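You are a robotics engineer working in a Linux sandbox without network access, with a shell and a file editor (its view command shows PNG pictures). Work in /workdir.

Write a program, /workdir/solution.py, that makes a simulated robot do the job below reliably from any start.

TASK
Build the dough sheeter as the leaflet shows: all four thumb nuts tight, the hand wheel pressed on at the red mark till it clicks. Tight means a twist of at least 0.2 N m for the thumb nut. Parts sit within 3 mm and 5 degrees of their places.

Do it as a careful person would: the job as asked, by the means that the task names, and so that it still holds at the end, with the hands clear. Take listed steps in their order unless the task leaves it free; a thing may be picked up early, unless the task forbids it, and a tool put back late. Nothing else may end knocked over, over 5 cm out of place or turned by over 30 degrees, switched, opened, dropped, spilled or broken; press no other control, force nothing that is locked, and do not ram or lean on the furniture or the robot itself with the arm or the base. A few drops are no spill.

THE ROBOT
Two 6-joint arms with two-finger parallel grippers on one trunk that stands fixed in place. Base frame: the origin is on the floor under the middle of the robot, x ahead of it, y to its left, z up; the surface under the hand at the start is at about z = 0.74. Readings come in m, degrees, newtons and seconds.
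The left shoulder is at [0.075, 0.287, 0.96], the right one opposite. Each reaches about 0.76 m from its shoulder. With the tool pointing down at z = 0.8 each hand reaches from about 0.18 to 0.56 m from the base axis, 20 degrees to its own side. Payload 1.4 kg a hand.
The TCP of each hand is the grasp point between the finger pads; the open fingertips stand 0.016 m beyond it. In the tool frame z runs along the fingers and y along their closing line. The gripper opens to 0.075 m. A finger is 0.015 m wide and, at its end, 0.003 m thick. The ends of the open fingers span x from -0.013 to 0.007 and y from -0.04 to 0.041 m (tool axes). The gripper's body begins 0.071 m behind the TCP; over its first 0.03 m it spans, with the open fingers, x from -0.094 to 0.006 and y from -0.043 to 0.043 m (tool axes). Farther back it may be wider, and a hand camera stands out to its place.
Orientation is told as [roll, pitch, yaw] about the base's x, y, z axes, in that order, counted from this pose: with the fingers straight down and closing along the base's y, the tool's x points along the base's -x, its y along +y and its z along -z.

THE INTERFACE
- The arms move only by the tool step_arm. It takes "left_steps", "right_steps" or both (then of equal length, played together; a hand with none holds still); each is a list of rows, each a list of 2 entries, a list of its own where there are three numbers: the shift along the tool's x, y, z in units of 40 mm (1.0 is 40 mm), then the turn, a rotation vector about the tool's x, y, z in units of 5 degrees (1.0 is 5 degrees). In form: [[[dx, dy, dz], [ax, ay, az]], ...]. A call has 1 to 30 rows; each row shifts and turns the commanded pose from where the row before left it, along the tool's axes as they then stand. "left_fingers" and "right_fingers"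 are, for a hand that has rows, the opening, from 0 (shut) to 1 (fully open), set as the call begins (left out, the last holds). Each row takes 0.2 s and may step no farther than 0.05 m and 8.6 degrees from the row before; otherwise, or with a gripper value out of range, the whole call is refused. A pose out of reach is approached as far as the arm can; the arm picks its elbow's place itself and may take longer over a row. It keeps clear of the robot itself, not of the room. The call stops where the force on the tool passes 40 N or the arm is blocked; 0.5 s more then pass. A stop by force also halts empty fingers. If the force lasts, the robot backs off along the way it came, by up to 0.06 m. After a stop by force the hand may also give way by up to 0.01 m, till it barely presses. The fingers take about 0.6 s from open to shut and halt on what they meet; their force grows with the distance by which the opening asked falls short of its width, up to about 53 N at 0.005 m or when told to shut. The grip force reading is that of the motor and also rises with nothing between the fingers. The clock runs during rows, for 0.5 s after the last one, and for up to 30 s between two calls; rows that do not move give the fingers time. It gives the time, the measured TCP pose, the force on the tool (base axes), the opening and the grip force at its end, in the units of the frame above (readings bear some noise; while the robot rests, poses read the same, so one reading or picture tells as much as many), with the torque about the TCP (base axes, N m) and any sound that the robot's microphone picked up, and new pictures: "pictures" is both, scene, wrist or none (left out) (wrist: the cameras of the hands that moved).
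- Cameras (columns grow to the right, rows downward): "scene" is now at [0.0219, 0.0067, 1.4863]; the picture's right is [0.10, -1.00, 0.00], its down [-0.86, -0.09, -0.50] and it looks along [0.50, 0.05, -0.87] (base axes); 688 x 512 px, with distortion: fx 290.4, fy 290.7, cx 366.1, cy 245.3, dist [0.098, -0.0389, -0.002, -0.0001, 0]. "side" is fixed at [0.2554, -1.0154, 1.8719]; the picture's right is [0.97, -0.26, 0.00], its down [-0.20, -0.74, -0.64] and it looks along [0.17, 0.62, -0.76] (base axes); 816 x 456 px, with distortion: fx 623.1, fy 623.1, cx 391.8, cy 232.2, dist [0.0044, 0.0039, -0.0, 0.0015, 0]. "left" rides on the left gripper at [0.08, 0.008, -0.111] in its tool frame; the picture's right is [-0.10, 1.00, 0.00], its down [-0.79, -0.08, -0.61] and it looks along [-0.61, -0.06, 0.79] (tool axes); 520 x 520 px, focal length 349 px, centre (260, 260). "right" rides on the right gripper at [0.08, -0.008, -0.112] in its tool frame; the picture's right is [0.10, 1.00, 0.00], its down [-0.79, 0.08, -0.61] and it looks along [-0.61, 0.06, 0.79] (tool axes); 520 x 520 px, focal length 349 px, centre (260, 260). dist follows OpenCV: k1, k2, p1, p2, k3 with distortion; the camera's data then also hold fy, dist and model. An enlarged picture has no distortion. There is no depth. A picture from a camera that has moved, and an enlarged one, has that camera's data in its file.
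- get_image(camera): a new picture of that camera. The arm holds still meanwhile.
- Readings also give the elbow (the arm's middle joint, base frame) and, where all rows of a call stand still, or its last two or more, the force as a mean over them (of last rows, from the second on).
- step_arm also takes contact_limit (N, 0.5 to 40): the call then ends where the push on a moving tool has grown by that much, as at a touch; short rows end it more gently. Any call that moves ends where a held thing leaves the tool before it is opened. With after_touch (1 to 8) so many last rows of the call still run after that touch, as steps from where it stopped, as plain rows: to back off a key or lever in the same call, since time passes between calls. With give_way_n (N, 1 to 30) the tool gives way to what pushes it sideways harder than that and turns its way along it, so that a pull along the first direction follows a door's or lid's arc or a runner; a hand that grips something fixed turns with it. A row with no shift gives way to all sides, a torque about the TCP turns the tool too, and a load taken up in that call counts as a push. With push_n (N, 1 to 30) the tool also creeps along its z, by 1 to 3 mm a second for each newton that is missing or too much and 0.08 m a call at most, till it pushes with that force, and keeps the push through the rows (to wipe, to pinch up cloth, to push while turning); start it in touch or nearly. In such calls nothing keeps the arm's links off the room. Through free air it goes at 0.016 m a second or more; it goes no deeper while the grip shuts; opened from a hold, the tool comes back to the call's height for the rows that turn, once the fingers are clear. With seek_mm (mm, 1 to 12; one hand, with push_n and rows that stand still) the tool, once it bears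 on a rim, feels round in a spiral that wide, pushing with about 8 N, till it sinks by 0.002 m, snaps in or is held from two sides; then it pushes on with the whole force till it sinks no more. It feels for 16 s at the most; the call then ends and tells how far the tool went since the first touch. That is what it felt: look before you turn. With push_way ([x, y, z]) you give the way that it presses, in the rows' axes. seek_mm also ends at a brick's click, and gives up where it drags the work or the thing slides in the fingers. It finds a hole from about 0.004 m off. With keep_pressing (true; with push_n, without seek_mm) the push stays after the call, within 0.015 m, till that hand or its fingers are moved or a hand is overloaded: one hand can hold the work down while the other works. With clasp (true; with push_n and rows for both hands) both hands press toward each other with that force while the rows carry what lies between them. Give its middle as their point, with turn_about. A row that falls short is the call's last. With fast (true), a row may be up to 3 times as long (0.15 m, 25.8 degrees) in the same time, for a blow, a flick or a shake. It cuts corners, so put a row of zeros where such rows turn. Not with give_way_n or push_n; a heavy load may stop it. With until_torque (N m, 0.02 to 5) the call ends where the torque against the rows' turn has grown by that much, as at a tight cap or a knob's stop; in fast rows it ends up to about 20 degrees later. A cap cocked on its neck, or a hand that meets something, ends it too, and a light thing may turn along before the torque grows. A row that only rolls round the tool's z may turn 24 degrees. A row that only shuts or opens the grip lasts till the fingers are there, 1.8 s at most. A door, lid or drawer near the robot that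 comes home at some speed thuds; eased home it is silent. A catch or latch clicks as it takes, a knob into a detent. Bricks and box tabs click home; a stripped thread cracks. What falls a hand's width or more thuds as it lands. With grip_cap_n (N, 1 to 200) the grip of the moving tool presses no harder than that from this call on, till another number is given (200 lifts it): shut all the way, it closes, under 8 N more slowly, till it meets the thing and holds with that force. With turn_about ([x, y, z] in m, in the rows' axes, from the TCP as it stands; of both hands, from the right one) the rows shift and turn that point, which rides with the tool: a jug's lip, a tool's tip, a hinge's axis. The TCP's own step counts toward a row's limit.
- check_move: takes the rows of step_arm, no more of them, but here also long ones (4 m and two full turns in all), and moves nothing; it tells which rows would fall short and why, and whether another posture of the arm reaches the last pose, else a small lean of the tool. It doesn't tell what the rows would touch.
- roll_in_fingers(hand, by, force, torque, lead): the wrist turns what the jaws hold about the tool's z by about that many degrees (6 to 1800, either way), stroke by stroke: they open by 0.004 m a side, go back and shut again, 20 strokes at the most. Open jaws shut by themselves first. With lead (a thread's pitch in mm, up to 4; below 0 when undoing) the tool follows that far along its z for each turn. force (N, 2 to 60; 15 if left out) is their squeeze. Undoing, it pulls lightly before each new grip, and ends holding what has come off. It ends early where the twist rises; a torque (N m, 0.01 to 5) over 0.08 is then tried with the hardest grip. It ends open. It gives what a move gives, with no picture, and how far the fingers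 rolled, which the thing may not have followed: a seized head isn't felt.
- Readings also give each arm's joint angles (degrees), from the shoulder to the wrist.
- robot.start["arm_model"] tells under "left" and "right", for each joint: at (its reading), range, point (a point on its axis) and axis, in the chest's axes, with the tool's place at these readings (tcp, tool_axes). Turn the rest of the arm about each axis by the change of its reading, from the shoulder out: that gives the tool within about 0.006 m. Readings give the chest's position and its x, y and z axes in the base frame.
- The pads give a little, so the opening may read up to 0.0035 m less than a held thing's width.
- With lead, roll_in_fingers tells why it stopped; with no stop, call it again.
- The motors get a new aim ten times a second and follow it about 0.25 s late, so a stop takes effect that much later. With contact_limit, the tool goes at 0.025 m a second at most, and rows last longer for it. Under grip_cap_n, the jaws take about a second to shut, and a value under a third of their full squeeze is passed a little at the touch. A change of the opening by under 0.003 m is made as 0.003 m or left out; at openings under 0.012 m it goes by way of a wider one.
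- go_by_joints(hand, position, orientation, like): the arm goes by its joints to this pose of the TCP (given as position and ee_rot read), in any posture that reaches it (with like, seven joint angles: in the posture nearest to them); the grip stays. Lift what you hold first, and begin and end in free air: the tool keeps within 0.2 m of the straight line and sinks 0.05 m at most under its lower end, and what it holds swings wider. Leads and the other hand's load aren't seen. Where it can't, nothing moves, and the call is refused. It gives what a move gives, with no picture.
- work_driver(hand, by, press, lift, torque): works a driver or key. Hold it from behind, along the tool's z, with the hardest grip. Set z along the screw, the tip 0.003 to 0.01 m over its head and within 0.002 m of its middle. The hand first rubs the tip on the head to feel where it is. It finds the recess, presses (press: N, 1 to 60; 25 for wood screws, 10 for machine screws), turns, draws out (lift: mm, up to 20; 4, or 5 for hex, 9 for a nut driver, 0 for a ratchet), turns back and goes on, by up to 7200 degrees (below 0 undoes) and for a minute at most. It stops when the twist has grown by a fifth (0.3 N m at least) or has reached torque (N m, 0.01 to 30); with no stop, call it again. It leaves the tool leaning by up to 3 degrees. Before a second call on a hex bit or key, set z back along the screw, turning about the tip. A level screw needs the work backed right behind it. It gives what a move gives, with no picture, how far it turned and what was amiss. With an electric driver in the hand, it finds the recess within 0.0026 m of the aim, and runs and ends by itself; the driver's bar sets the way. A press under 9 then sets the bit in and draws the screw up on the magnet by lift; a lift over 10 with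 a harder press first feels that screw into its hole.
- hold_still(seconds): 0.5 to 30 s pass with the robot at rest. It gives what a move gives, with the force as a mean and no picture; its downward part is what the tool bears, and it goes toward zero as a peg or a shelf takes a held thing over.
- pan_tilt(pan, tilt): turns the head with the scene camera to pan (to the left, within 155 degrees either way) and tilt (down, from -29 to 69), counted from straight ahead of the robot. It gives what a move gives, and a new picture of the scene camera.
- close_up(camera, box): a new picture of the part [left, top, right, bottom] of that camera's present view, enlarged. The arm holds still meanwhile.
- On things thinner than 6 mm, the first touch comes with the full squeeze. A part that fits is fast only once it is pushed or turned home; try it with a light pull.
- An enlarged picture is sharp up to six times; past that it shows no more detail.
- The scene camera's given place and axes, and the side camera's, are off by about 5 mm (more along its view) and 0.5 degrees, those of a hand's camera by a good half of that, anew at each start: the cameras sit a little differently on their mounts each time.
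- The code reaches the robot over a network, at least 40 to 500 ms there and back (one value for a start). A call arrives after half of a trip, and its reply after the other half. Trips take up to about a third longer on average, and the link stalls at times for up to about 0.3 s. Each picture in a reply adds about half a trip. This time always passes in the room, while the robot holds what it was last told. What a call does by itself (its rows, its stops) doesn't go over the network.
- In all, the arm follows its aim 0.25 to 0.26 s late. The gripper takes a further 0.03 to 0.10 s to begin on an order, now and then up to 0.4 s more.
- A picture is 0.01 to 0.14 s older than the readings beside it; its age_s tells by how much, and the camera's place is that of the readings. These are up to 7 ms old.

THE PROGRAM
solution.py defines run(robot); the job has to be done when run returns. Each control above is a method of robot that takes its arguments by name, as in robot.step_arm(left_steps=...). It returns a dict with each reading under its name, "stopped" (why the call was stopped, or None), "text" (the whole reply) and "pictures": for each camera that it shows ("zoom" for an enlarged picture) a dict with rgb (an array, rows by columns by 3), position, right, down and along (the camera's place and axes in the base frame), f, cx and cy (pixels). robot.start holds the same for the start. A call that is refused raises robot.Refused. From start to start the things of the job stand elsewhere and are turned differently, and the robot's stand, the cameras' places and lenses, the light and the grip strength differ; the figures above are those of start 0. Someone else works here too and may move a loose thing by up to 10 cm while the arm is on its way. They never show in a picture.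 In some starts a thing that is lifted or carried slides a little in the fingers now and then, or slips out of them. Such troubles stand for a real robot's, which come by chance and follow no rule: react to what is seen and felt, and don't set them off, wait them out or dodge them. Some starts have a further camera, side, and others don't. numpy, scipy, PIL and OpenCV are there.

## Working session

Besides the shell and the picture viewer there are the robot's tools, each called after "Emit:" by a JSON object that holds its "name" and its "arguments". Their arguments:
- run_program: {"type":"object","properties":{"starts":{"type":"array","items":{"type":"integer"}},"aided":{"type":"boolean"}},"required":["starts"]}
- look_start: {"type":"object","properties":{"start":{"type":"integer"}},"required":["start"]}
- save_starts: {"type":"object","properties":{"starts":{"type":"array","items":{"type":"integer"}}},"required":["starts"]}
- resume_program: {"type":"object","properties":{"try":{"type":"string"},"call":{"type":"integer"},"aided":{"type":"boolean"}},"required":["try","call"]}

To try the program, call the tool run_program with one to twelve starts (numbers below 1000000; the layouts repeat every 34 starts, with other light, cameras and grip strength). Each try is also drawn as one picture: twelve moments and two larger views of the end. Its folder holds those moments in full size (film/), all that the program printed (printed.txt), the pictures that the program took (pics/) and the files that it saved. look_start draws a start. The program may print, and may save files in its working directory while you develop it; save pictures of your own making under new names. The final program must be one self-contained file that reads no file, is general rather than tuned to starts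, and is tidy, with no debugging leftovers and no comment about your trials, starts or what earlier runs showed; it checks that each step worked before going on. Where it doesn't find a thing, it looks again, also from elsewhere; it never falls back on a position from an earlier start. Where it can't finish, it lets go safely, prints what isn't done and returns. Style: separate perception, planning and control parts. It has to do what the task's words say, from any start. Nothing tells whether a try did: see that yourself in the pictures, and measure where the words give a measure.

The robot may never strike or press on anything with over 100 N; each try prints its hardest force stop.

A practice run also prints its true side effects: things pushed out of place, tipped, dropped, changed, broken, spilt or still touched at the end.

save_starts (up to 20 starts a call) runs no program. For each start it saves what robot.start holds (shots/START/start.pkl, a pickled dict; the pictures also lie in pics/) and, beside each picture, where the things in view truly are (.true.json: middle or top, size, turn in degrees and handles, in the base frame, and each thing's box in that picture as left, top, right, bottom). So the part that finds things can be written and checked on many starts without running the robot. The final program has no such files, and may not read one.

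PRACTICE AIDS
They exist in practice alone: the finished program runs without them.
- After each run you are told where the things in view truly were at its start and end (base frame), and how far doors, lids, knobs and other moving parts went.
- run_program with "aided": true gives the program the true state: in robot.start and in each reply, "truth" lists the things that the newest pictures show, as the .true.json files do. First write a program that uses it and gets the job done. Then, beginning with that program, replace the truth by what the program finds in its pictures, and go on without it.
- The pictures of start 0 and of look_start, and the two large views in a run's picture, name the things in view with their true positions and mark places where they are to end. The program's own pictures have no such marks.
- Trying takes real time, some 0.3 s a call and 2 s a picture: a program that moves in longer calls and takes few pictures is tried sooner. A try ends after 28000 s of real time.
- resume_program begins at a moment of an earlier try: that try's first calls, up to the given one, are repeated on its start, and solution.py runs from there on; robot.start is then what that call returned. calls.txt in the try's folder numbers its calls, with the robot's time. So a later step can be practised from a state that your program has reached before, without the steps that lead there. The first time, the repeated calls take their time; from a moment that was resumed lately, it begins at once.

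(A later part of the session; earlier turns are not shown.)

```bash
cd /workdir; sed -n 1,330p src/g_plan.py
```

```text
# ======================================================================================
# Planning: free space, grasps, and the way of a part to its seat
# ======================================================================================

class Terrain:
    """Height maps of what stands on the table, one for each of several margins."""

    CELL = 2 * MM
    CORNER, CELLS = np.array([-0.1, -0.9]), np.array([560, 930])
    MARGINS = np.array([0, 2, 4, 6, 10, 16]) * MM
    MARGIN_COSTS = np.array([4, 1.6, 0.7, 0.3, 0.1, 0])

    def __init__(self, parts):
        top = np.zeros(self.CELLS.prod(), np.float32)
        for part in parts:
            points = carry(part.pose, part.shape.skin)
            np.maximum.at(top, self.cells(points), points[:, 2].astype(np.float32))
        top, maps = top.reshape(self.CELLS), []
        for k in range(int(round(self.MARGINS[-1] / self.CELL)) + 1):
            if np.isclose(self.MARGINS, k * self.CELL).any():
                maps.append(top.ravel() + np.float32(k * self.CELL))
            top = cv2.dilate(top, cv2.getStructuringElement(cv2.MORPH_CROSS if k % 2 else cv2.MORPH_RECT, (3, 3)))
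        self.maps = np.array(maps)

    def cells(self, points):
        cell = np.clip(((points[..., :2] - self.CORNER) / self.CELL).astype(np.int32), 0, self.CELLS - 1)
        return cell[..., 0] * self.CELLS[1] + cell[..., 1]

    def lifts(self, points):
        """How far each set of points has to rise to keep each of the margins."""
        cells, heights = self.cells(points), points[..., 2].astype(np.float32)
        return np.stack([(top[cells] - heights).max(-1) for top in self.maps], -1)

    def hand_lifts(self, model, q, opening, load=None, sag=0.0):
        """The same for an arm at sets of joint angles, with its wrist lower by sag; only fingers and load may near the table."""
        chain, hand = model.chain(q), hand_points(model.hand, int(round(opening / MM)))
        local = hand if load is None else np.vstack([hand, load])
        points = local @ chain.tool[:, :3, :3].transpose(0, 2, 1) + chain.tool[:, None, :3, 3]
        elbow, knuckle, centre = (chain.pivots[:, k] for k in (2, 3, 4))
        links = np.stack([centre, (centre + knuckle) / 2] + [knuckle + k * (elbow - knuckle) for k in np.linspace(0, 0.7, 6)], 1)
        links = (links[:, :, None] + (LINK_RADIUS - self.MARGINS[-1]) * BALL[BALL[:, 2] < 0] - sag * UP).reshape(len(q), -1, 3)
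        under = np.maximum(self.maps[-1][self.cells(links)], TABLE_Z + self.MARGINS[-1])
        heights = points[:, :len(hand), 2] - TABLE_Z
        bulk = np.maximum((under - links[..., 2]).max(1), 2 * MM - heights[:, hand[:, 2] < -0.04].min(1))
        least = np.maximum(bulk[:, None] + self.MARGINS, -heights.min(1)[:, None])
        points[..., 2] -= sag * np.clip(local[:, 2] / WRIST_TO_TCP[2], 0, 1)
        return np.maximum(self.lifts(points), least)


def joint_path(waypoints, step):
    pieces = [np.linspace(a, b, max(1, int(np.ceil(np.abs(b - a).max() / step))), endpoint=False)
              for a, b in zip(waypoints, waypoints[1:])]
    return np.vstack(pieces + [waypoints[-1]])


def low_way(model, terrain, start, end, opening, load):
    """The joint angles along which a load gets nearest to end without rising, so that it cannot fall far."""
    tool = model.chain(joint_path([start, end], 1.5 * DEG)).tool
    heights = (load @ tool[:, 2, :3].T + tool[:, 2, 3]).min(0)
    if heights[-1] < heights[0] + 0.02:
        return [start]
    tool[:, 2, 3] -= heights - heights[0]
    q, room = model.joints_for(tool)
    blocked = (terrain.hand_lifts(model, q, opening, load)[:, -2] > 0) | (room < 0.1) | (np.linspace(0, 1, len(q)) > 0.8)
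    return [start, *q[1:max(np.argmax(blocked) - 2, 0)]]


def plan_route(model, terrain, start, end, opening, load=None):
    """Joint waypoints from start to end; the arm swings up about its shoulder as far as it takes to stay clear."""
    def raised(q, angle):
        return np.clip(q + angle * DEG * np.array([0, -1, 0, 1, 0, 0]), JOINT_LOW + 3 * DEG, JOINT_HIGH - 3 * DEG) if angle else q

    def margins(q):
        level = (terrain.hand_lifts(model, q, opening, load) <= 0).sum(1)
        return np.r_[-MM, Terrain.MARGINS][level]

    ends = np.array([start, end])
    at_ends, places = margins(ends), model.chain(ends).tool[:, :3, 3]
    best = np.inf, None
    for a, b in sorted(itertools.product((0, 3, 6, 10, 15, 22, 32), repeat=2), key=lambda pair: sum(pair) + max(pair)):
        waypoints = [start, raised(start, a), raised(end, b), end]
        q = joint_path(waypoints, 1.5 * DEG)
        tool = model.chain(q).tool
        away = np.linalg.norm(tool[:, None, :3, 3] - places, axis=2)
        wanted = np.minimum((at_ends + np.maximum(away - 0.015, 0) * 0.15).min(1), 10 * MM)
        kept = margins(q)
        short = (wanted - 1.9 * MM - kept).max() if (kept >= 0)[away.min(1) > 0.01].all() else np.inf
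        if load is not None:
            heights = (load @ tool[:, 2, :3].T + tool[:, 2, 3]).min(0) - TABLE_Z
            short = max(short, (np.minimum(min(heights[0], heights[-1]) - MM, 12 * MM) - heights).max())
        if short <= 0:
            return waypoints
        best = min(best, (short, waypoints), key=lambda result: result[0])
    return best[1]


# A grasp: the tool's pose in the part's frame, the width between the pads, a cost, and whether it is firm enough to mount by.
Grasp = collections.namedtuple('Grasp', 'pose width cost firm')
FINGER_GAP, RELEASE_GAP = 14 * MM, 7 * MM
TILTS, STEEP_TILTS = (-20, -10, 0, 10, 18, 25, 31, 36, 41), (-45, -30, -10, 10, 25, 36, 41, 45)
PAD = np.array([(x, 0, z) for z in range(-20, 17) for x in range(int(np.interp(z, (-20, 1, 16), (-34, -17, -4))), 9)]) * MM


def pinch(x, y, low, high, yaw, tilt):
    """The tool's pose with its lowest point at height low, and the middle of the pads' part below high over x, y (mm)."""
    rot = tool_turned(yaw * DEG, tilt * DEG)
    pad = PAD @ rot.T
    lowest = pad[:, 2].min()
    middle = pad[pad[:, 2] - lowest <= (high - low) * MM].mean(0)
    return frame((x * MM - middle[0], y * MM - middle[1], low * MM - lowest), rot)


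@functools.lru_cache(None)
def grasps_of(kind):
    found = []

    def add(places, low, high, width, yaws=(0, 180), tilts=TILTS, firm=True, lean=0):
        for (x, y, cost), yaw, tilt in itertools.product(places, yaws, tilts):
            pose = frame(rot=rot_x(lean * DEG)) @ pinch(x, y, low, high, yaw, tilt)
            hand = hand_points('left', round(min(width + FINGER_GAP / MM, FULL_OPENING / MM)))
            if SHAPES[kind].distance(carry(pose, hand[hand[:, 2] < 0])).min() > 3 * MM:
                found.append(Grasp(pose, width * MM, cost + 0.4 * (tilt / 30) ** 2 + 0.6 * (lean / 30) ** 2, firm))

    if kind == 'block':
        add([(-16, 0, 0), (16, 0, 0), (-27, 0, 0.8), (27, 0, 0.8)], 20, 36, 24)
        add([(-24, 0, 1.5), (24, 0, 1.5)], 25, 36, 32.2, (-90, 90), STEEP_TILTS, firm=False)
    elif kind in ('spacer', 'clamp'):
        add([(0, 0, 0), (-13, 0, 0.6), (13, 0, 0.6)], *((1.3, 8) if kind == 'spacer' else (3.5, 16)), 24)
    elif kind == 'board':
        add([(0, 0, 0), (-12, 0, 0.4), (12, 0, 0.4)], 1.3, 8, 58)
        for end in (-81, 81):
            add([(end, 0, 1), (end, -14, 1.5), (end, 14, 1.5)], 9.3, 18, 7.8, (-90, 90), STEEP_TILTS, firm=False)
    elif kind == 'guard':
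        add([(0, 0, 0), (-15, 0, 0.6), (15, 0, 0.6)], 8, 27, 15.8)
    elif kind in ROLLERS:
        for lean in (-20, -10, 0, 10, 20):
            add([(0, 0, 0), (-12, 0, 0.6), (12, 0, 0.6)], -9, 5, 40, tilts=(-15, 0, 12, 22, 30), lean=lean)
    elif kind == 'nut':
        add([(0, 0, 0)], 3.5, 14, 26.2, (0,))
    elif kind == 'wheel':
        add([(0, 0, 0)], 12.5, 25, 27, range(0, 360, 15), (-30, -20, -10, 0, 10, 20, 30, 38))
    return found


# Where the pads can bear on a part that lies askew: the closing axis, the width, and the middles' x, y and z (mm).
GRIP_SITES = {'block': [(1, 24, (-28, -17, 17, 28), (0,), (9, 18, 27)), (0, 32.2, (-24, 24), (-5, 0, 5), (30,)), (2, 36, (-17, 17), (-6, 6), (18,))],
              'spacer': [(1, 24, (-32, -15, 0, 15, 32), (0,), (1.5, 6.5)), (2, 8, (-35, -15, 0, 15, 35), (-6, 6), (4,))],
              'clamp': [(1, 24, (-32, -15, 0, 15, 32), (0,), (5, 11)), (2, 16, (-35, -15, 0, 15, 35), (-6, 6), (8,))],
              'board': [(1, 58, (-40, 0, 40), (0,), (1.5, 6.5)), (0, 7.8, (-81, 81), (-20, 0, 20), (13.5,)), (2, 8, (0,), (-22, 22), (4,))],
              'guard': [(1, 15.8, (-25, 0, 25), (0,), (14, 21)), (2, 3.8, (-60, 0, 60), (-35, 35), (2,))],
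              'nut': [(1, 26.2, (0,), (0,), (6, 9, 12))],
              'plain': [(1, 40, (-60, -30, 30, 60), (0,), (-3,))], 'drive': [(1, 40, (-60, -30, 30, 60), (0,), (-3,))],
              'wheel': [(0, 11.5, (-44.2,), (0,), (1.5, 5))]}
PAD_MIDDLE = np.array([2, 0, 11]) * MM


@functools.lru_cache(None)
def all_round_grasps(kind):
    """Grasps from all sides, for turning a part over or freeing it."""
    found, shape, copies = [], SHAPES[kind], SPOKES if kind == 'wheel' else [np.eye(4)]
    for axis, width, *places in GRIP_SITES[kind]:
        hand = hand_points('left', round(min(width + FINGER_GAP / MM, FULL_OPENING / MM)))
        hand = hand[hand[:, 2] > -0.06]
        for place, sign, angle in itertools.product(itertools.product(*places), (-1, 1), range(0, 360, 6)):
            rot = turn_between(np.eye(3)[1], np.eye(3)[axis]) @ rot_y(angle * DEG) @ rot_z((sign - 1) * 90 * DEG)
            poses = copies @ frame(np.array(place) * MM, rot) @ frame(-PAD_MIDDLE)
            if min((shape.distance(carry(pose, hand)) - 1.5 * MM * (hand[:, 2] < 0)).min() for pose in poses) > 1.5 * MM:
                found += [Grasp(pose, width * MM, 1 + np.linalg.norm(np.array(place) * MM - shape.middle) / 0.06, False) for pose in poses]
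    return found


def way_out(poses):
    """The most upward direction in which open fingers at these poses slide off what lies between them."""
    return unit(UP - poses[..., 2:3, 1] * poses[..., :3, 1])


# A seat: the poses on the base that a part may end in, the way (base axes) to where it waits before it goes in,
# how far above the seat it may be let go, to slide down the studs, and by which angles it may lean then.
Seat = collections.namedtuple('Seat', 'name kind poses entry drop leans')
THREAD_LENGTH, THREAD_PITCH = 8 * MM, 1.25 * MM
ON_STUDS = ('block', 'spacer', 'clamp', 'guard')
HALF_SPAN = {'block': STUD_X, 'spacer': STUD_X, 'clamp': STUD_X, 'board': POST_Y, 'guard': STUD_Y, 'plain': STUD_Y, 'drive': STUD_Y,
             'nut': 0, 'wheel': 0}
BEARING_EDGE = {'board': 13 * MM, 'guard': 40 * MM}


def seat(name, kind, at, yaw, alike, entry, drop=0, leans=(0,)):
    pose = frame(np.array(at) * MM, rot_z(yaw * DEG))
    return Seat(name, kind, np.array([pose @ other for other in alike]), np.array(entry) * MM, drop * MM, np.array(leans))


def shortfall(kind, pose, goal, way):
    """How far a part is short of goal along way, at the hole or journal where it is most so."""
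    return way @ (goal - pose)[:3, 3] + abs(way @ (goal - pose)[:3, 0]) * HALF_SPAN[kind] * MM


def seated_pose(base, seat, part):
    """The pose of the seat that a part has, if it is in that seat."""
    def agree(a, b):
        miss = np.abs(a - b)[:3]
        return miss[:, 3].max() < 3.5 * MM and miss[:, :3].max() < 0.1 and miss[:, 0].max() * HALF_SPAN[seat.kind] < 3.5

    return next((a for a, b in itertools.product(base.pose @ seat.poses, part.pose @ ALIKE[part.kind]) if agree(a, b)), None)


def pose_below(base, seat, part):
    """The pose of the seat that a part can slide into, if it has jammed on the studs above it."""
    for pose in base.pose @ seat.poses if seat.kind in ON_STUDS else ():
        miss, room = np.abs(part.pose - pose), seat.entry[2] - 13 * MM
        if miss[:2, 3].max() < 6 * MM and miss[:3, :3].max() < 0.25 and -3 * MM < shortfall(seat.kind, part.pose, pose, -UP) < room:
            return pose
    return None


def leaflet_steps():
    """The seats in the leaflet's order; the red mark lies on the base's -y side."""
    either = spins(2, (0, 180))
    rolled = spins(0, range(-40, 41, 10))

    def on_studs(name, kind, height, drop):
        return [seat(f'{name} {where}', kind, (0, side * STUD_Y, height), 0, either, (0, 0, STUD_TOP + 9 - height), drop)
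                for side, where in ((1, 'away from the red mark'), (-1, 'at the red mark'))]

    upright = [frame(rot=rot_x(90 * DEG)) @ spin for spin in spins(2, range(-90, 270, 15))]
    return [*on_studs('lower bearing block', 'block', 12, 40),
            seat('plain roller', 'plain', (0, 0, 40), -90, [a @ b for a in either for b in rolled], (0, 0, 106)),
            *[seat(f'{where} dough board', 'board', (side * POST_X, 0, POST_TOP), 90, either, (0, 0, 24), 2, range(-24, 25, 3))
              for side, where in ((1, 'far'), (-1, 'near'))],
            *on_studs('gap spacer', 'spacer', 48, 32), *on_studs('upper bearing block', 'block', 56, 8),
            seat('drive roller', 'drive', (0, 0, 84), -90, rolled, (0, 0, 62)),
            *on_studs('clamp bar', 'clamp', 92, 14),
            seat('roller guard', 'guard', (0, 0, 108), 90, either, (0, 0, 30), 0, range(-12, 13, 2)),
            *[seat(f'thumb nut {k + 1}', 'nut', (a * STUD_X, b * STUD_Y, 120), 0, spins(2, range(0, 360, 15)), (0, 0, 18), 2)
              for k, (a, b) in enumerate(((1, 1), (-1, -1), (1, -1), (-1, 1)))],
            seat('hand wheel', 'wheel', (0, -130, 84), 0, upright, (0, -32, 0))]


# One leg of a part's way: a hand takes it by a grasp and brings it to goal, its seat or else a spot on the table.
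Leg = collections.namedtuple('Leg', 'cost hand grasp lying goal drop final')
LIFT, ROOM, SAFE_INLAND = 35 * MM, 0.12, 0.13


class Planner:
    """Chooses hands and grasps for bringing one part to its seat, straight or by way of a free spot on the table."""

    def __init__(self, world, models, part, without=(), grasps=None):
        self.world, self.models, self.part = world, models, part
        self.terrain = Terrain([other for other in world.standing(but=part) if other not in without])
        self.grasps = grasps or grasps_of(part.kind) + (all_round_grasps(part.kind) if part.state == 'loose' and part.askew else [])
        self.poses = np.array([grasp.pose for grasp in self.grasps])
        self.widths = np.array([grasp.width for grasp in self.grasps])
        self.costs = np.array([grasp.cost for grasp in self.grasps])

    def reach_costs(self, hand, poses, *shifts, least=ROOM, sway=0.0):
        """What it costs to reach the poses, also shifted; sway is the cost of an arm that is stretched all the way."""
        joints, rooms = zip(*(self.models[hand].joints_for(poses + frame(shift) - np.eye(4)) for shift in ((0, 0, 0),) + shifts))
        room = np.minimum(np.minimum.reduce(rooms), 1)
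        costs = 2 * (1 - room) ** 3 + 0.25 * (1 / np.maximum(room, ROOM) - 1) + sway * unsteadiness(joints[0])
        return np.where(room > least, costs, np.inf)

    def crowd_costs(self, hand, poses, openings, drop=0.0, sag=0.0):
        """What it costs to have the hand so near to other things, and how far above the poses it had best stop."""
        costs, drops = np.full(len(poses), np.inf), np.zeros(len(poses))
        q = self.models[hand].joints_for(poses)[0]
        openings = np.minimum(openings, FULL_OPENING)
        for opening in np.unique(openings):
            for rows in np.array_split(np.flatnonzero(openings == opening), len(poses) // 200 + 1):
                if len(rows):
                    lifts = np.maximum(self.terrain.hand_lifts(self.models[hand], q[rows], opening, sag=sag), 0)
                    each = np.where(lifts <= drop, Terrain.MARGIN_COSTS + lifts / 0.02, np.inf)
                    costs[rows], drops[rows] = each.min(1), lifts[np.arange(len(rows)), each.argmin(1)]
        return costs, drops

    def picks(self, hand, lying):
        """For each grasp, the cost of taking the part where it lies so, and the part's pose that this goes by."""
        alike = lying @ spins(2, range(0, 360, 15) if self.part.kind == 'nut' else [0])
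        poses = alike[:, None] @ self.poses
        slope = np.abs(poses[..., 2, 1])
        costs = np.where(slope < 0.65, self.reach_costs(hand, poses, LIFT * UP, sway=1), np.inf)
        k, g = np.nonzero(np.isfinite(costs))
        costs[k, g] += self.crowd_costs(hand, poses[k, g], self.widths[g] + FINGER_GAP)[0]
        k, g = np.nonzero(np.isfinite(costs) & (slope > 0.1))
        above = frames(poses[k, g, :3, 3] + 0.025 * way_out(poses[k, g]), poses[k, g, :3, :3])
        costs[k, g] += self.crowd_costs(hand, above, self.widths[g] + FINGER_GAP)[0] + slope[k, g]
        return costs.min(0) + self.costs + self.grudges(hand), alike[costs.argmin(0)]

    def grudges(self, hand):
        """Extra costs for grasps like those that have failed on this part."""
        costs = np.zeros(len(self.poses))
        for failed in self.part.failures:
            if failed.hand == hand:
                costs += 0.5 + 2.5 * (np.abs(self.poses - failed.grasp.pose)[:, :3, :3].max((1, 2)) < 0.15)
        return costs

    def mounts(self, hand, seat):
        """For each grasp, the cost of mounting the part by it, the pose that it gets, and the height to let it go at."""
        rises = np.tan(np.abs(seat.leans) * DEG) * BEARING_EDGE.get(seat.kind, 0)
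        leaning = frames(np.outer(rises, UP), turns_about(0, seat.leans * DEG))
        goals = (self.world.base.pose @ seat.poses[:, None] @ leaning).reshape(-1, 4, 4)
        poses = goals[:, None] @ self.poses
        costs, drops = self.reach_costs(hand, poses, self.world.base.pose[:3, :3] @ seat.entry, sway=3), np.zeros(poses.shape[:2])
        costs += np.tile(0.1 * np.abs(seat.leans) + 0.004 * seat.leans ** 2, len(seat.poses))[:, None]
        costs[:, [not grasp.firm for grasp in self.grasps]] = np.inf
        k, g = np.nonzero(np.isfinite(costs))
        crowd, drops[k, g] = self.crowd_costs(hand, poses[k, g], self.widths[g] + RELEASE_GAP, seat.drop)
        costs[k, g] += crowd
        best = costs.argmin(0)
        return costs.min(0), goals[best], drops[best, np.arange(len(best))]

    def free_spots(self):
        """Poses on the table at which the part would lie clear of other things, and what each costs for its nearness to
        them and to the table's edge."""
        shape, terrain = self.part.shape, self.terrain
        places = np.array(list(itertools.product(np.arange(0.2, 0.66, 0.015), np.arange(-0.5, 0.82, 0.015), [TABLE_Z])))
        places = places[(self.world.inland(places) > 0.02) & (terrain.maps[-1][terrain.cells(places)] < TABLE_Z)]
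        spots = all_of(frames(places, np.eye(3)), spins(2, np.arange(0, 360, 22.5)))
        rim = thinned(shape.sparse_skin[shape.sparse_skin[:, 2] < shape.low[2] + 4 * MM], 150)
        corners = np.array(list(itertools.product(*zip(shape.low, shape.high))))
        rim, corners = (np.einsum('nij,kj->nki', spots[:, :3, :3], points) + spots[:, None, :3, 3] for points in (rim, corners))
        near = (terrain.maps[3:, terrain.cells(rim)] > TABLE_Z).any(2)
        costs = 0.8 * near.sum(0) + 12 * np.maximum(SAFE_INLAND - self.world.inland(spots[:, :3, 3]), 0)
        free = ~near[0] & (self.world.inland(corners).min(1) > 3 * MM)
        return spots[free], costs[free]

    def tips(self, rot):
        """By which angles the part may be tipped when it is let go, and yet fall on the face that rot gives."""
        angles = (11,) if rot[2, 2] < 1 else (11, 22, 40, 50, 58, 65) if self.part.kind in ('wheel', 'board') else (11, 22)
        return 0, *angles, *(-angle for angle in angles)
```

```bash
cd /workdir; cat src/b_parts.py; cat dev/main_dev.py; cat dev/ed.py
```

```text
# ======================================================================================
# The kit: shapes (long side along x, foot at z = 0) and places on the base
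# ======================================================================================

CORNERS = list(itertools.product((-1, 1), (-1, 1)))
ROLLERS = ('plain', 'drive')
PLATE_TOP = 12
STUD_X, STUD_Y, STUD_TOP = 28, 105, 128
POST_X, POST_Y, POST_TOP, PIN_TOP = 56, 55, 52, 60


def base_shape():
    shape = Shape(3).box(-89.6, 89.6, -129.5, 129.5, 0, 10.5).box(-87, 87, -127, 127, 0, PLATE_TOP, False)
    shape.rectangle(-82, -50, -125.5, -93.5, PLATE_TOP)
    shape.spacing = 1.5 * MM
    for a, b in CORNERS:
        shape.cylinder((a * POST_X, b * POST_Y, PLATE_TOP), 11, POST_TOP - PLATE_TOP - 0.3, rings=(1,))
        shape.cylinder((a * POST_X, b * POST_Y, POST_TOP), 3.9, PIN_TOP - POST_TOP - 2, rings=())
        shape.cylinder((a * STUD_X, b * STUD_Y, PLATE_TOP), 5, 108 - PLATE_TOP, rings=())
        shape.cylinder((a * STUD_X, b * STUD_Y, 109), 4, STUD_TOP - 110, rings=())
        shape.ring((a * STUD_X, b * STUD_Y, STUD_TOP), 3)
    return shape


def block_shape():
    shape = Shape(1.5).box(-40, 40, -12, 12, 0, 21, False).rectangle(-40, 40, -12, 12, 0)
    for a in (-1, 1):
        shape.box(*sorted((a * 7.8, a * 40)), -12, 12, 0, 36, False).ring((a * STUD_X, 0, 36), 5.2).ring((a * STUD_X, 0, 0), 5.4)
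        shape.loop([(a * 8.2, -12, 36), (a * 40, -12, 36), (a * 40, 12, 36), (a * 8.2, 12, 36)])
        shape.line((-4, a * 12, 21), (4, a * 12, 21))
        for b in (-12, 12):
            shape.line((a * 40, b, 0), (a * 40, b, 36)).line((a * 7.8, b, 26), (a * 7.8, b, 34)).line((a * 4, b, 21), (a * 7.5, b, 24.5))
    return shape


def bar_shape(height):
    shape = Shape(1.5).box(-39.8, 39.8, -11.8, 11.8, 0.25, height - 0.25)
    for x, z in itertools.product((-STUD_X, STUD_X), (0, height)):
        shape.ring((x, 0, z), 5.4)
    return shape


def board_shape():
    shape = Shape(2).box(-85, 85, -29, 29, 0, 8, False).rectangle(-85, 85, -29, 29, 0.3)
    for a in (-1, 1):
        lip = sorted((a * 85, a * 77.2))
        shape.box(*lip, -29, 29, 8, 18, False).rectangle(*lip, -29, 29, 17.7)
        shape.ring((a * POST_Y, 0, 7.9), 4.4).ring((a * POST_Y, 0, 0.1), 4.4)
        shape.line((a * 77.2, -29, 8), (a * 77.2, 29, 8)).line((-77, a * 29, 7.8), (77, a * 29, 7.8))
        for b in (-29, 29):
            shape.line((a * 85, b, 0), (a * 85, b, 18))
    return shape


def guard_shape():
    shape = Shape(2.5).box(-120, 120, -42, 42, 0.2, 3.8).box(-44.3, 44.3, -7.9, 7.9, 4, 27)
    for a, b in CORNERS:
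        shape.ring((a * STUD_Y, b * STUD_X, 4), 5.3).ring((a * STUD_Y, b * STUD_X, 0), 5.3)
    return shape


def nut_shape():
    return Shape(1.5).cylinder((0, 0, 4), 13.1, 10).cylinder((0, 0, 0), 8.3, 4, rings=(0,)).ring((0, 0, 14), 4).ring((0, 0, 0), 4.2)


def roller_shape(driven):
    """A roller's origin lies on its axis; the red collar is at +x."""
    shape = Shape(2.5).cylinder((-90.5, 0, 0), 20, 181, 0).cylinder((-120.5, 0, 0), 6.9, 30, 0, rings=(0,))
    shape.cylinder((90.5, 0, 0), 6.9, 30, 0, rings=() if driven else (1,))
    if driven:
        shape.cylinder((120.5, 0, 0), 10.8, 9, 0).cylinder((129.5, 0, 0), 6.9, 19.5, 0, rings=(1,))
    return shape


def wheel_shape():
    shape = Shape(2).ring((0, 0, 10.6), 49.1).ring((0, 0, 2), 49.9).ring((0, 0, 10.6), 39).ring((0, 0, 2), 39)
    shape.cylinder((0, 0, 0), 13.5, 25.3, rings=(1,)).cylinder((44, 0, 16), 8.2, 27, rings=(1,))
    for k, side in itertools.product(range(3), (-4.5, 4.5)):
        shape.line(rot_z(k * 120 * DEG) @ (15, side, 8.3), rot_z(k * 120 * DEG) @ (38, side, 8.3))
    shape.box(0, 40, -4.4, 4.4, 1, 8.2, False)
    return shape.hoop(44.5, 5.2, 1, 11)


def cradle_shape():
    shape = Shape(3).box(-60, 60, -64, 64, 0, 6, False)
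    for y in (-61, -18, 18, 61):
        shape.box(-60, 60, y - 3, y + 3, 0, 14, False)
    return shape


def leaflet_shape():
    """The leaflet's face; it stands on its -x edge and leans back."""
    return Shape(6).box(0, 298, -210, 210, -3, 0, False).rectangle(0, 298, -210, 210, 0)


LEAFLET_LEAN = frame((0, 0, 2 * MM), rot_y(-60 * DEG))
SHAPES = {'base': base_shape(), 'cradle': cradle_shape(), 'block': block_shape(), 'spacer': bar_shape(8), 'clamp': bar_shape(16),
          'board': board_shape(), 'guard': guard_shape(), 'nut': nut_shape(), 'wheel': wheel_shape(),
          'plain': roller_shape(False), 'drive': roller_shape(True), 'leaflet': leaflet_shape()}


def all_of(first, second):
    return (first[:, None] @ second).reshape(-1, 4, 4)


# The poses in which a part looks and serves the same.
EITHER_END, ANY_ROLL = spins(2, (0, 180)), spins(0, range(0, 360, 6))
ALIKE = {'block': EITHER_END, 'board': EITHER_END, 'guard': EITHER_END, 'wheel': spins(2, (0,)), 'nut': spins(2, range(0, 360, 6)),
         'plain': all_of(EITHER_END, ANY_ROLL), 'drive': ANY_ROLL,
         **{bar: all_of(EITHER_END, frame(SHAPES[bar].middle) @ spins(0, (0, 180)) @ frame(-SHAPES[bar].middle)) for bar in ('spacer', 'clamp')}}

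# The ways in which a part can lie on the table: how many quarter turns each is from upright, and the part's rotation then.
ON_SIDE, ON_END, UPSIDE_DOWN = rot_x(90 * DEG), rot_y(90 * DEG), rot_x(180 * DEG)
FACES = {kind: [(0, np.eye(3))] for kind in ALIKE}
FACES['block'] += [(1, ON_SIDE), (1, ON_END), (2, UPSIDE_DOWN)]
FACES['spacer'] += [(1, ON_END), (2, ON_SIDE)]
FACES['clamp'] += [(1, ON_END), (2, ON_SIDE)]
FACES['nut'] += [(1, ON_SIDE), (2, UPSIDE_DOWN)]
FACES['board'] += [(1, ON_SIDE), (2, UPSIDE_DOWN)]
FACES['wheel'] += [(2, rot_y(-20 * DEG) @ UPSIDE_DOWN)]
SPOKES = spins(2, (0, 120, 240))


def grounded(kind, rot, place=(0, 0), height=0.0):
    """The pose of a part so rotated that touches the level of height, with its middle over a place."""
    shape = SHAPES[kind]
    return frame(np.r_[place - (rot @ shape.middle)[:2], height - (shape.skin @ rot[2]).min()], rot)


def nearest_rest(kind, pose):
    """For a part in any pose: the quarter turns of the face that is most downward, the like pose that goes by that
    face, and the pose that the part takes when it is laid flat on the table on that face."""
    alike, ups = pose @ ALIKE[kind], np.array([rot[2] for _, rot in FACES[kind]])
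    k, face = np.unravel_index(np.argmax(alike[:, 2, :3] @ ups.T), (len(alike), len(ups)))
    rot = alike[k, :3, :3]
    level = turn_between(rot @ ups[face], UP) @ rot
    return FACES[kind][face][0], alike[k], grounded(kind, level, carry(pose, SHAPES[kind].middle)[:2], TABLE_Z)
import sys
sys.path.insert(0,'/workdir/dev')
from harness import *
def run(robot):
    STRESSED=[[0.2917, 0.2652, 1.0229], [0.2971, 0.1532, 1.0231], [0.2967, 0.1527, 1.0234], [0.258, 0.0911, 1.0232]]
    start=int(os.getcwd().split('start')[-1].split('/')[0]) if 'start' in os.getcwd() else -1
    log('START',start,os.getcwd())
    if (start%34 in (14,17,3,0) if start>=0 else any(np.allclose(robot.start['left_position'],p,atol=1e-3) for p in STRESSED)):
        rng=np.random.default_rng(abs(start)); wi=Job.work_in
        def work_in(self,arm,goal,way,meets,stop):
            k=arm.part.kind; sg=rng.choice([-1,1]); a=rng.uniform(0,6.28)
            if k in('guard','board'): e=frame((0,sg*1.2*MM,0),rot_z(rng.choice([-1,1])*(0.7 if k=='guard' else 1.3)*DEG))
            elif k in ROLLERS: e=frame((sg*2*MM,0,0)) if stop>0 else np.eye(4)
            elif k=='wheel' or rng.random()<0.5: e=np.eye(4)
            else: e=frame((1.5*MM*np.cos(a),1.5*MM*np.sin(a),0))
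            log('STRESS',k,tw(twist_between(np.eye(4),e)))
            return wi(self,arm,goal@e,way,meets,stop)
        Job.work_in=work_in
    w=Job(robot); w.prepare()
    pickle.dump((w.world.outline,[(p.kind,p.pose) for p in w.world.parts]),open('world.pkl','wb'))
    play(w)
def sub(path,a,b):
    path='/workdir/src/'+[f for f in __import__('os').listdir('/workdir/src') if f.startswith(path)][0] if '/' not in path else path
    s=open(path).read(); assert s.count(a)==1,(path,s.count(a),a); open(path,'w').write(s.replace(a,b))
def between(path,a,b,new):
    path='/workdir/src/'+[f for f in __import__('os').listdir('/workdir/src') if f.startswith(path)][0] if '/' not in path else path
    s=open(path).read(); assert s.count(a)==1,(path,s.count(a),a); i=s.index(a); j=s.index(b,i+1) if b else len(s); open(path,'w').write(s[:i]+new+s[j:])
```

```bash
cd /workdir/dev; export OMP_NUM_THREADS=1 PYTHONPATH=.:$PYTHONPATH; cat st3.py; python3 st3.py | tail -70; cat harness.py
```

```text
from core import *
import re,glob,pickle
for f in sorted(glob.glob('/workdir/runs/03[3-9]_*/log.txt')+glob.glob('/workdir/runs/0[4-9]*/log.txt')):
    L=open(f).read().split('\n'); tag=f.split('/')[-2].replace('_start','.')
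    ref=[]
    for i,l in enumerate(L):
        if l.startswith('LOWER_ONTO'):
            name=l.split()[2]; j=i+1; T=[]; H=[]
            while j<len(L) and not re.search(r' f=\d',L[j]) and not L[j].startswith(('SETBACK','COMPLETE')):
                if 'contact_limit' in L[j]:
                    t=re.search(r'T \[(.*?)\]',L[j])[1].split(); m=re.search(r'left \[(.*?)\]',L[j+1]); T.append('%s/%s'%(t[0],m[1].split()[2] if m else ''))
                e=re.search(r'EST-TRUE\[(.*?)\]',L[j])
                if e: H.append([float(x) for x in e[1].split()])
                j+=1
            while j<len(L) and not L[j].startswith(('  look','SETBACK','COMPLETE')): j+=1
            e=re.search(r'EST-TRUE\[(.*?)\]',L[j]) if j<len(L) else None
            e=np.array([float(x) for x in e[1].split()]) if e else None
            if name in('lower','gap','upper') and e is not None: ref.append(e)
            if name in('plain','drive') and ref:
                r=np.median(ref,0); s=''
                try:
                    ck=pickle.load(open(f.replace('log.txt','ck_%d.pkl'%(3 if name=='plain' else 10)),'rb'))['parts']
                    B=[p for k,p,_ in ck if k=='base'][0]; P=[p for k,p,_ in ck if k==name][0]
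                    if e is not None: s='true off %.1f est off %.1f'%(((P-B)[:3,3]*1e3-e+r)@B[:3,1]*np.sign(B[1,1]),(P-B)[:3,3]@B[:3,1]*1e3*np.sign(B[1,1]))
                except Exception as x: pass
                print(tag,name,L[i].split()[1][0],'held err',np.round(np.mean(H[-4:],0)-r,1) if H else '',s,' T',' '.join(T))
033.10 plain l held err [-0.8 -1.9 -0.3] true off 2.0 est off -0.0  T 0.02/-1.4 -0.02/-0.8
033.10 drive l held err [ 0.9 -1.7  0.9] true off 1.3 est off 0.0  T 0.01/-2.0 0.11/-1.3
033.5 plain l held err [ 0.6 -2.7  0.3] true off 2.1 est off -0.0  T 0.03/-0.8 0.00/-0.5
033.5 drive l held err [-0.5 -1.8  2. ] true off 1.2 est off 0.0  T 0.13/-2.1 0.09/-15.3 0.10/-15.2 0.07/-15.3
033.5 drive l held err [-0.8 -0.8 -0.3] true off 0.2 est off 0.0  T 0.03/-0.1 0.00/-1.6
034.1 plain l held err [0.7 0.7 0.2] true off -1.0 est off 0.0  T 0.01/-0.4 -0.20/-1.1
034.1 drive l held err [0.9 0.9 0.7] true off -0.7 est off 0.0  T 0.02/-0.9 -0.25/-1.0
034.18 plain l held err [ 0.6 -2.   0.4] true off 1.0 est off 0.1  T 0.00/-2.0 -0.04/-0.6
034.18 drive l held err [-1.  -1.6  1.6] true off 0.3 est off 0.1  T 0.03/-1.3 -0.11/-1.5
034.2 plain l held err [-0.1 -1.1  0.8] true off 2.0 est off 0.2  T -0.04/-0.8 -0.43/-0.7
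034.2 drive l held err [-0.3 -1.1  0.5] true off 1.3 est off 0.3  T 0.01/-2.5 -0.23/-0.8
034.5 plain l held err [ 0.5 -2.2  0.4] true off 0.1 est off 0.1  T 0.24/-3.2 0.00/-2.1 -0.12/-0.5
034.5 drive l held err [ 0.7 -2.4  0.6] true off 2.2 est off 0.3  T 0.06/-3.4 -0.14/-0.6
038.13 plain l held err [-0.4  0.4  0.8] true off 0.1 est off 0.2  T -0.34/-3.5 0.00/-3.2 -0.31/0.1
038.13 drive l held err [-0.1  0.5  0.4] true off -0.7 est off 0.1  T 0.04/-1.9 -0.15/-0.6
038.18 plain l held err [ 0.1 -1.8  0.5] true off 1.0 est off 0.1  T -0.01/-3.7 -0.13/-0.0
038.18 drive l held err [-1.2 -1.5  1. ] true off 1.2 est off 0.1  T 0.02/-1.9 -0.17/-0.9
038.4 plain l held err [ 1.8 -0.4  0.3] true off -0.0 est off 0.1  T 0.06/-2.1 -0.02/-0.3
038.4 drive l held err [ 1.8 -0.3  0.4] true off 0.3 est off 0.1  T 0.05/1.0 -0.24/-1.3
038.9 plain l held err [-2.   0.6  0.2] true off 0.0 est off 0.1  T -0.02/-1.0 -0.20/-0.1
038.9 drive l held err [-2.6  1.2  0.7] true off 0.2 est off 0.2  T 0.00/0.3 -0.09/-1.5
039.10 plain l held err [-1.4 -2.2  0.2] true off 1.1 est off 0.1  T 0.28/-3.3 -0.02/-2.4 0.13/-0.2
039.10 drive l held err [ 0.8 -1.6  1. ] true off 1.3 est off 0.3  T 0.02/-0.7 -0.09/-1.5
039.11 plain l held err [-0.5  1.1 -0.4] true off -0.9 est off -0.1  T 0.02/-1.5 0.10/-0.3
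039.11 drive l held err [-0.1  1.4  0.4] true off -0.8 est off -0.0  T 0.05/-0.2 -0.33/-0.9
039.15 plain l held err [ 1.6 -0.1  0.5] true off 0.0 est off 0.1  T -0.01/-3.1 -0.10/-0.9
039.15 drive l held err [ 1.4 -0.4  1.4] true off -0.8 est off -0.0  T 0.09/-1.0 0.05/-0.9
039.19 plain l held err [-1.2  0.8  1. ] true off -0.4 est off 0.1  T 0.05/-0.1 -0.33/-1.3
039.19 drive l held err [-1.2  1.   1. ] true off -0.3 est off 0.1  T 0.02/-1.7 -0.33/-1.5
039.6 plain l held err [-1.8 -1.7  0.7] true off 1.0 est off 0.1  T 0.01/0.7 0.01/-0.7
039.6 drive l held err [ 0.7 -1.1  0.9] true off 0.6 est off 0.0  T 0.20/-2.1 0.15/-8.7 0.15/-9.0 -0.20/-9.0
039.8 plain l held err [1.  1.4 0.4] true off -2.0 est off 0.0  T 0.05/0.2 -0.19/-1.4
039.8 drive l held err [1.1 1.6 1.4] true off -0.8 est off 0.2  T -0.01/0.2 -0.26/-1.5
040.0 plain l held err [-1.   1.4  0. ] true off -2.5 est off -0.2  T -0.29/-3.8 0.03/-1.9 0.02/-0.4
040.0 drive l held err [-1.2  0.6  0.5] true off 2.2 est off 0.3  T 0.03/-1.4 -0.01/-1.2
040.12 plain l held err [-0.8  0.4 -0.4] true off 0.3 est off 0.0  T 0.00/-1.3 0.00/0.1
040.12 drive l held err [-1.   0.6 -0.2] true off -0.8 est off 0.0  T -0.01/-0.4 0.00/-2.7
040.13 plain l held err [-0.2  0.3  0.5] true off -1.9 est off -0.1  T 0.00/-0.2 0.01/-3.1
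040.13 drive l held err [-0.1  0.3  0.8] true off 0.3 est off 0.0  T 0.02/-2.2 -0.13/-1.7
040.14 plain l held err [-0.8 -0.2 -0.9] true off 1.0 est off 0.1  T -0.01/-1.6 0.01/0.0
040.14 drive l held err [-0.6  0.6  0.5] true off -0.7 est off 0.0  T 0.21/-2.7 0.02/-0.8 0.04/-2.3
040.15 plain l held err [ 1.5 -0.2  0.6] true off 0.0 est off 0.1  T 0.01/-0.8 0.02/-0.9
040.15 drive l held err [ 1.8 -0.1  0.9] true off -0.7 est off 0.1  T 0.03/-0.7 0.12/-1.4
040.16 plain l held err [ 0.9 -1.2  0.4] true off 1.0 est off 0.2  T 0.01/-0.7 0.19/-0.9
040.16 drive l held err [0.1 0.7 0.4] true off -2.7 est off -0.2  T 0.05/-1.9 0.03/-1.5
040.17 plain l held err [0.1 0.8 0. ] true off 1.0 est off 0.2  T 0.03/-0.0 -0.25/-0.7
040.17 drive l held err [-0.1  0.6 -0. ] true off 1.2 est off 0.3  T 0.01/-0.7 0.04/-2.6
040.3 plain l held err [-0.  -2.3 -0. ] true off 2.0 est off 0.1  T 0.30/-2.4 0.33/-3.9 0.03/1.5 0.02/-2.0
040.3 drive l held err [ 0.5 -1.7  0.2] true off -0.7 est off -0.0  T 0.05/-1.1 0.00/-1.7
040.6 plain l held err [-0.9 -2.7 -0.1]   T 0.36/-2.7
040.6 plain l held err [ 1.5 -2.7 -0.1] true off 1.0 est off 0.1  T 0.39/-2.4 0.04/-0.6 -0.01/-1.8
040.6 drive l held err [ 1.2 -1.1  1.1] true off 0.4 est off 0.2  T 0.03/-0.8 -0.23/-1.7
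040.7 plain l held err [-1.9 -0.7  0.4] true off 2.0 est off 0.3  T 0.03/-2.0 -0.05/-1.7
040.7 drive l held err [-1.6 -0.4  1. ] true off 1.3 est off 0.3  T 0.04/-0.7 -0.30/-1.7
import os
os.environ['OMP_NUM_THREADS']=os.environ['OPENBLAS_NUM_THREADS']='1'
from core import *
import core, traceback
cv2.setNumThreads(1)
LOG=open('log.txt','a',buffering=1); N=dict(calls=0,looks=0)
TRUTH=[]
def log(*a): print(*a,file=LOG)
def f(v,k=1,n=1): return '['+' '.join('%.*f'%(n,x*k) for x in np.ravel(v))+']'
def tw(t): return f(t[:3],1e3)+f(t[3:],1/DEG)
SEEN={}
def watch(T):
    for name in {t['name'] for t in T}:
        new=[t for t in T if t['name']==name]; old=SEEN.setdefault(name,[]); left=list(range(len(old))); rest=[]
        for t in new:
            k=min(left,key=lambda k:np.linalg.norm(np.subtract(old[k]['centre'],t['centre'])),default=None)
            if k is not None and np.linalg.norm(np.subtract(old[k]['centre'],t['centre']))<0.0025: left.remove(k)
            else: rest.append(t)
        for t in rest:
            k=min(left,key=lambda k:np.linalg.norm(np.subtract(old[k]['centre'],t['centre'])),default=None)
            if k is None or len(old)<KIT.get(KIND.get(name),1): old.append(t); continue
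            left.remove(k); w=N.get('job'); held=w and any(a.part and a.part.kind==KIND.get(name) for a in w.arms.values())
            if not held: log('   MOVED',name,f(old[k]['centre'],1e3,0),'->',f(t['centre'],1e3,0),'yaw',old[k]['yaw'],t['yaw'],'tilt',t.get('tilt'))
            old[k]=t
_call=Link.call
def call(self,control,**a):
    t0=time.time()
    try: r=_call(self,control,**a)
    except Setback as e: log('REFUSED',e); raise
    N['calls']+=1
    if r.get('truth') and control=='get_image': TRUTH[:]=r['truth']
    if r.get('truth') and control=='close_up':
        for t in r['truth']: TRUTH[:]=[u for u in TRUTH if u['name']!=t['name'] or np.linalg.norm(np.subtract(u['centre'],t['centre']))>0.004]+[t]
    if r.get('truth'): watch(r['truth'])
    if control not in('get_image','close_up','pan_tilt'):
        h=a.get('hand') or ('right' if 'right_steps' in a else 'left'); o=' '.join('%s=%s'%('f' if 'fingers' in k else k,round(v*75,1) if 'fingers' in k else v) for k,v in a.items() if 'steps' not in k and v is not None and k!='push_way')
        log('  #%d %.0fs(%.0f) %s n%d'%(N['calls'],r['time_s'],time.time()-t0,h[0],len(a.get(h+'_steps',()))),f(r[h+'_position'],1e3),f(r[h+'_ee_rot']),'F',f(r[h+'_wrist_force'],1,0),'T',f(r[h+'_torque'],1,2),'w%.1f g%.0f'%(r[h+'_gripper_width']*1e3,r[h+'_grasp_force']),o or '',r['stopped'] or '',
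            {k:v for k,v in r.items() if not k.startswith(('left_','right_','chest','head','stopped','left joints','right joints')) and k not in('stopped','text','time_s','pictures','truth')} or '')
        open('texts.txt','a').write('#%d %s\n'%(N['calls'],r['text']))
    return r
Link.call=call
_glide=Arm.glide
def glide(self,pose,*a,**k):
    t0=twist_between(self.pose,pose); r=_glide(self,pose,*a,**k); log('     glide',tw(t0),'left',tw(twist_between(self.pose,pose))); return r
Arm.glide=glide
_look=Workshop.look
def look(self,arm,focus=None,*a,**k):
    N['job']=self; p0=arm.pose; g0=arm.grip; f0=focus.pose if focus else None
    v=_look(self,arm,focus,*a,**k); N['looks']+=1
    s='  look%d %s ok%d tool%s'%(N['looks'],arm.hand[0],N.pop('learnt',0),tw(twist_between(p0,arm.pose)))
    if arm.part: s+=' grip%.2f%s'%(v.shares[arm.part],tw(twist_between(g0,arm.grip)))
    if focus: s+=' focus%.2f%s'%(v.shares.get(focus,-1),tw(twist_between(f0,focus.pose)))
    P=arm.part or focus or N.get('last')
    if P is not None and TRUTH and not isinstance(P,dict):
        c=carry(arm.pose@arm.grip if arm.part else P.pose,(P.shape.low+P.shape.high)/2)
        T=[t for t in TRUTH if KIND.get(t['name'])==P.kind]
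        if T: t=min(T,key=lambda t:np.linalg.norm(t['centre']-c)); s+=' EST-TRUE%s ray%s'%(f(c-t['centre'],1e3),f(unit(c-v.pose[:3,3]),1,2))+(' tilt%s'%t['tilt'] if t.get('tilt') else '')
    N['last']=P
    if P is not None and not arm.part and not focus: s+=' last%.2f'%v.shares.get(P,-1)
    s+=' B%.2f'%v.base_share
    log(s,'low:',' '.join('%s%.2f'%(p.kind[:3],x) for p,x in v.shares.items() if x<0.5))
    B=[p.body for p in self.world.standing()]; H=[(arm.part.shape,v.pose@inverse(arm.eye.mount)@arm.grip)] if arm.part else []
    im=draw(v,B,H); im=draw(v,H,(),im=im,col=(255,0,255)) if H else im
    os.makedirs('ov',exist_ok=True); cv2.imwrite('ov/%03d.jpg'%N['looks'],im[...,::-1])
    if N.get('second'):
        u=N.pop('second'); im=draw(u,B,H); im=draw(u,H,B,im=im,col=(255,0,255)); im[cv2.resize(u.blind.astype(np.uint8),None,fx=2,fy=2)>0]//=2; cv2.imwrite('ov/h%03d.jpg'%N['looks'],im[...,::-1])
    return v
Workshop.look=look
_hv=Workshop.head_view
def hv(self,p,half):
    v=_hv(self,p,half)
    if half<0.25: N['second']=v
    return v
Workshop.head_view=hv
_lt=Hunt.look_through
def lt(self,survey):
    t0=time.time(); N['hunts']=N.get('hunts',0)+1
    if len(self.surveys)==0: self.tag=N['hunts']; self.hints=[g.pose for g in self.guesses]
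    _lt(self,survey)
    T=[t for t in TRUTH if KIND.get(t['name'])==self.kind]
    def near(g):
        if not T: return ''
        c=self.middle(g.pose); t=min(T,key=lambda t:np.linalg.norm(t['centre']-c)); return ' EST-TRUE%s tilt%s'%(f(c-t['centre'],1e3),t.get('tilt'))
    log('  HUNT%d %s views%d %.0fs found%d'%(self.tag,self.kind,len(self.surveys),time.time()-t0,self.found()))
    for g in self.guesses[:3]: log('     %s%.0f'%('*' if g is self.lead() else ' ',g.score),f(g.shares,1,2),f(self.middle(g.pose),1e3,0),'up',f(g.pose[2,:3],1,2),near(g))
    pickle.dump(dict(kind=self.kind,last=self.last,known=[([k for k in SHAPES if SHAPES[k] is s][0],p) for s,p in self.known],hints=self.hints,outline=survey.outline,truth=T,
        surveys=[[dict(jpg=cv2.imencode('.png',v.rgb)[1],f=v.f,centre=v.centre,pose=v.pose,blind=np.packbits(v.blind)) for v in s.views] for s in self.surveys]),open('hunt%02d.pkl'%self.tag,'wb'))
Hunt.look_through=lt
_learn=ArmModel.learn
def learn(self,q,expected,seen,cov):
    w=N['job']; a=w.arms[self.hand]
    if not N.get('byhead'):
      with open('looks.pkl','ab') as fh: pickle.dump((self.hand,q,expected,seen,cov,a.part.kind if a.part else None,a.eye.mount,self.chain(q).tool,N['looks']+1),fh)
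    _learn(self,q,expected,seen,cov); N['learnt']=N.get('learnt',0)+1
ArmModel.learn=learn
_lb=HandEye.locate_by
def lb(self,view,second,body,others):
    p0=view.pose; N['byhead']=1; pivot=frame(body[1][:3,3]); ray=unit((pivot-second.pose)[:3,3])
    free=fit_edges([second],[body],others,pivot,[.003]*3+[.015]*3,spreads=(8,4,2,1.3)); d=(free.motion@pivot-pivot)[:3,3]
    _lb(self,view,second,body,others); N['byhead']=0; m=view.pose@inverse(p0)
    log('     head',tw(twist_between(pivot,m@pivot)),'free',f(d,1e3),'along %.1f'%(d@ray*1e3),'share %.2f'%second.share([(body[0],free.motion@body[1])],others),'hand B%.2f'%view.base_share,'c%.1f'%(self.model.errors[23]*1e3))
HandEye.locate_by=lb
def traced(name):
    C=Workshop if hasattr(Workshop,name) else Job; fn=getattr(C,name)
    def g(self,*a,**k):
        log(name.upper(),*[x.hand if isinstance(x,Arm) else x.kind+f(x.at,1e3,0) if isinstance(x,Part) else x.name if isinstance(x,Seat) else 'cost%.1f drop%.0f final%d grasp%s'%(x.cost,x.drop*1e3,x.final,f(x.grasp.pose[:3,3],1e3,0)+f(x.grasp.pose[:3,2],1,2)) if isinstance(x,Leg) else 'pull %s cost%.1f %dN way%s z%s'%(x.hand,x.cost,x.press,f(x.way,1e3,0),f(x.start[:3,2],1,2)) if isinstance(x,Pull) else '' for x in a])
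        try: return fn(self,*a,**k)
        except Setback as e: log('SETBACK in',name,e); raise
        except Exception as e: log('SETBACK EXC',traceback.format_exc()); raise
    setattr(C,name,g)
for n in ('take','put_down','lower_onto','complete','calibrate','drag','screw_down','press_on','withdraw','survey','hunt','check_seated','free','peck_around','ease','lay_aside'):
    if hasattr(Job,n): traced(n)
def save(w,tag):
    st=dict(outline=w.world.outline,parts=[(p.kind,p.pose,p.state) for p in w.world.parts],N={k:v for k,v in N.items() if k not in('last','job','second')},head=w.head,
        arms={h:(a.model.errors,a.model.covariance,a.eye.told,a.eye.mount,a.calibrated,w.world.parts.index(a.part) if a.part else None,a.grip) for h,a in w.arms.items()},legs={h:a.leg and (tuple(a.leg._replace(grasp=tuple(a.leg.grasp)))) for h,a in w.arms.items()})
    st['head']=(w.head.whole.__dict__,w.head.error); pickle.dump(st,open('ck_%s.pkl'%tag,'wb')); log('CHECKPOINT',tag,'call',N['calls'])
def load(robot,path):
    st=pickle.load(open(path,'rb')); N.update(st['N'])
    s0=pickle.load(open('/workdir/shots/0/start.pkl','rb'))
    class R0: start=s0
    w=Job(R0); w.link.robot=robot
    w.link.reading=robot.start if 'left_position' in robot.start else None
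    if w.link.reading is None: w.link.call('hold_still',seconds=0.5)
    w.world.outline=st['outline']; w.head.whole=View.__new__(View); w.head.whole.__dict__,w.head.error=st['head']
    for k,p,s in st['parts']: w.world.add(k,p).state=s
    for h,a in w.arms.items():
        a.model.errors,a.model.covariance,a.eye.told,a.eye.mount,a.calibrated,i,a.grip=st['arms'][h]; a.part=None if i is None else w.world.parts[i]
        if len(a.model.errors)==23: a.model.errors=np.r_[a.model.errors,0]; a.model.covariance=block_diag(a.model.covariance,0.003**2)
        l=st.get('legs',{}).get(h)
        if l: a.leg=Leg(*l); a.leg=a.leg._replace(grasp=Grasp(*a.leg.grasp))
    return w
def snap(w,name,at=None,half=0.16):
    whole=View(w.link.call('get_image',camera='scene')['pictures']['scene']); at=w.world.base.at+[0,0,.05] if at is None else at
    hf=half*whole.f/0.8*whole.size/whole.size[0]*1.3; m=whole.project(at)
    z=w.link.call('close_up',camera='scene',box=[int(v) for v in np.r_[m-hf,m+hf]])['pictures']['zoom']; cv2.imwrite(name+'.jpg',z['rgb'][...,::-1])

_survey=Workshop.survey
def survey(self,*a):
    _survey(self,*a); log('WORLD missing',self.world.unseen(),[(p.kind[:3],p.state[0],f(p.at,1e3,0)) for p in self.world.parts if p.state!='mounted'])
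Workshop.survey=survey
def play(w,first=0,last=18):
    t0=time.time()
    for i,st in list(enumerate(leaflet_steps()))[first:last]:
        save(w,i)
        if not w.complete(st): print('FAILED',i,st.name); break
    else: save(w,i+1); print('ALL DONE')
    try: w.withdraw()
    except Setback as e: print('withdraw',e)
    snap(w,'end'); print('calls',N['calls'],'real %.0f s'%(time.time()-t0))
```

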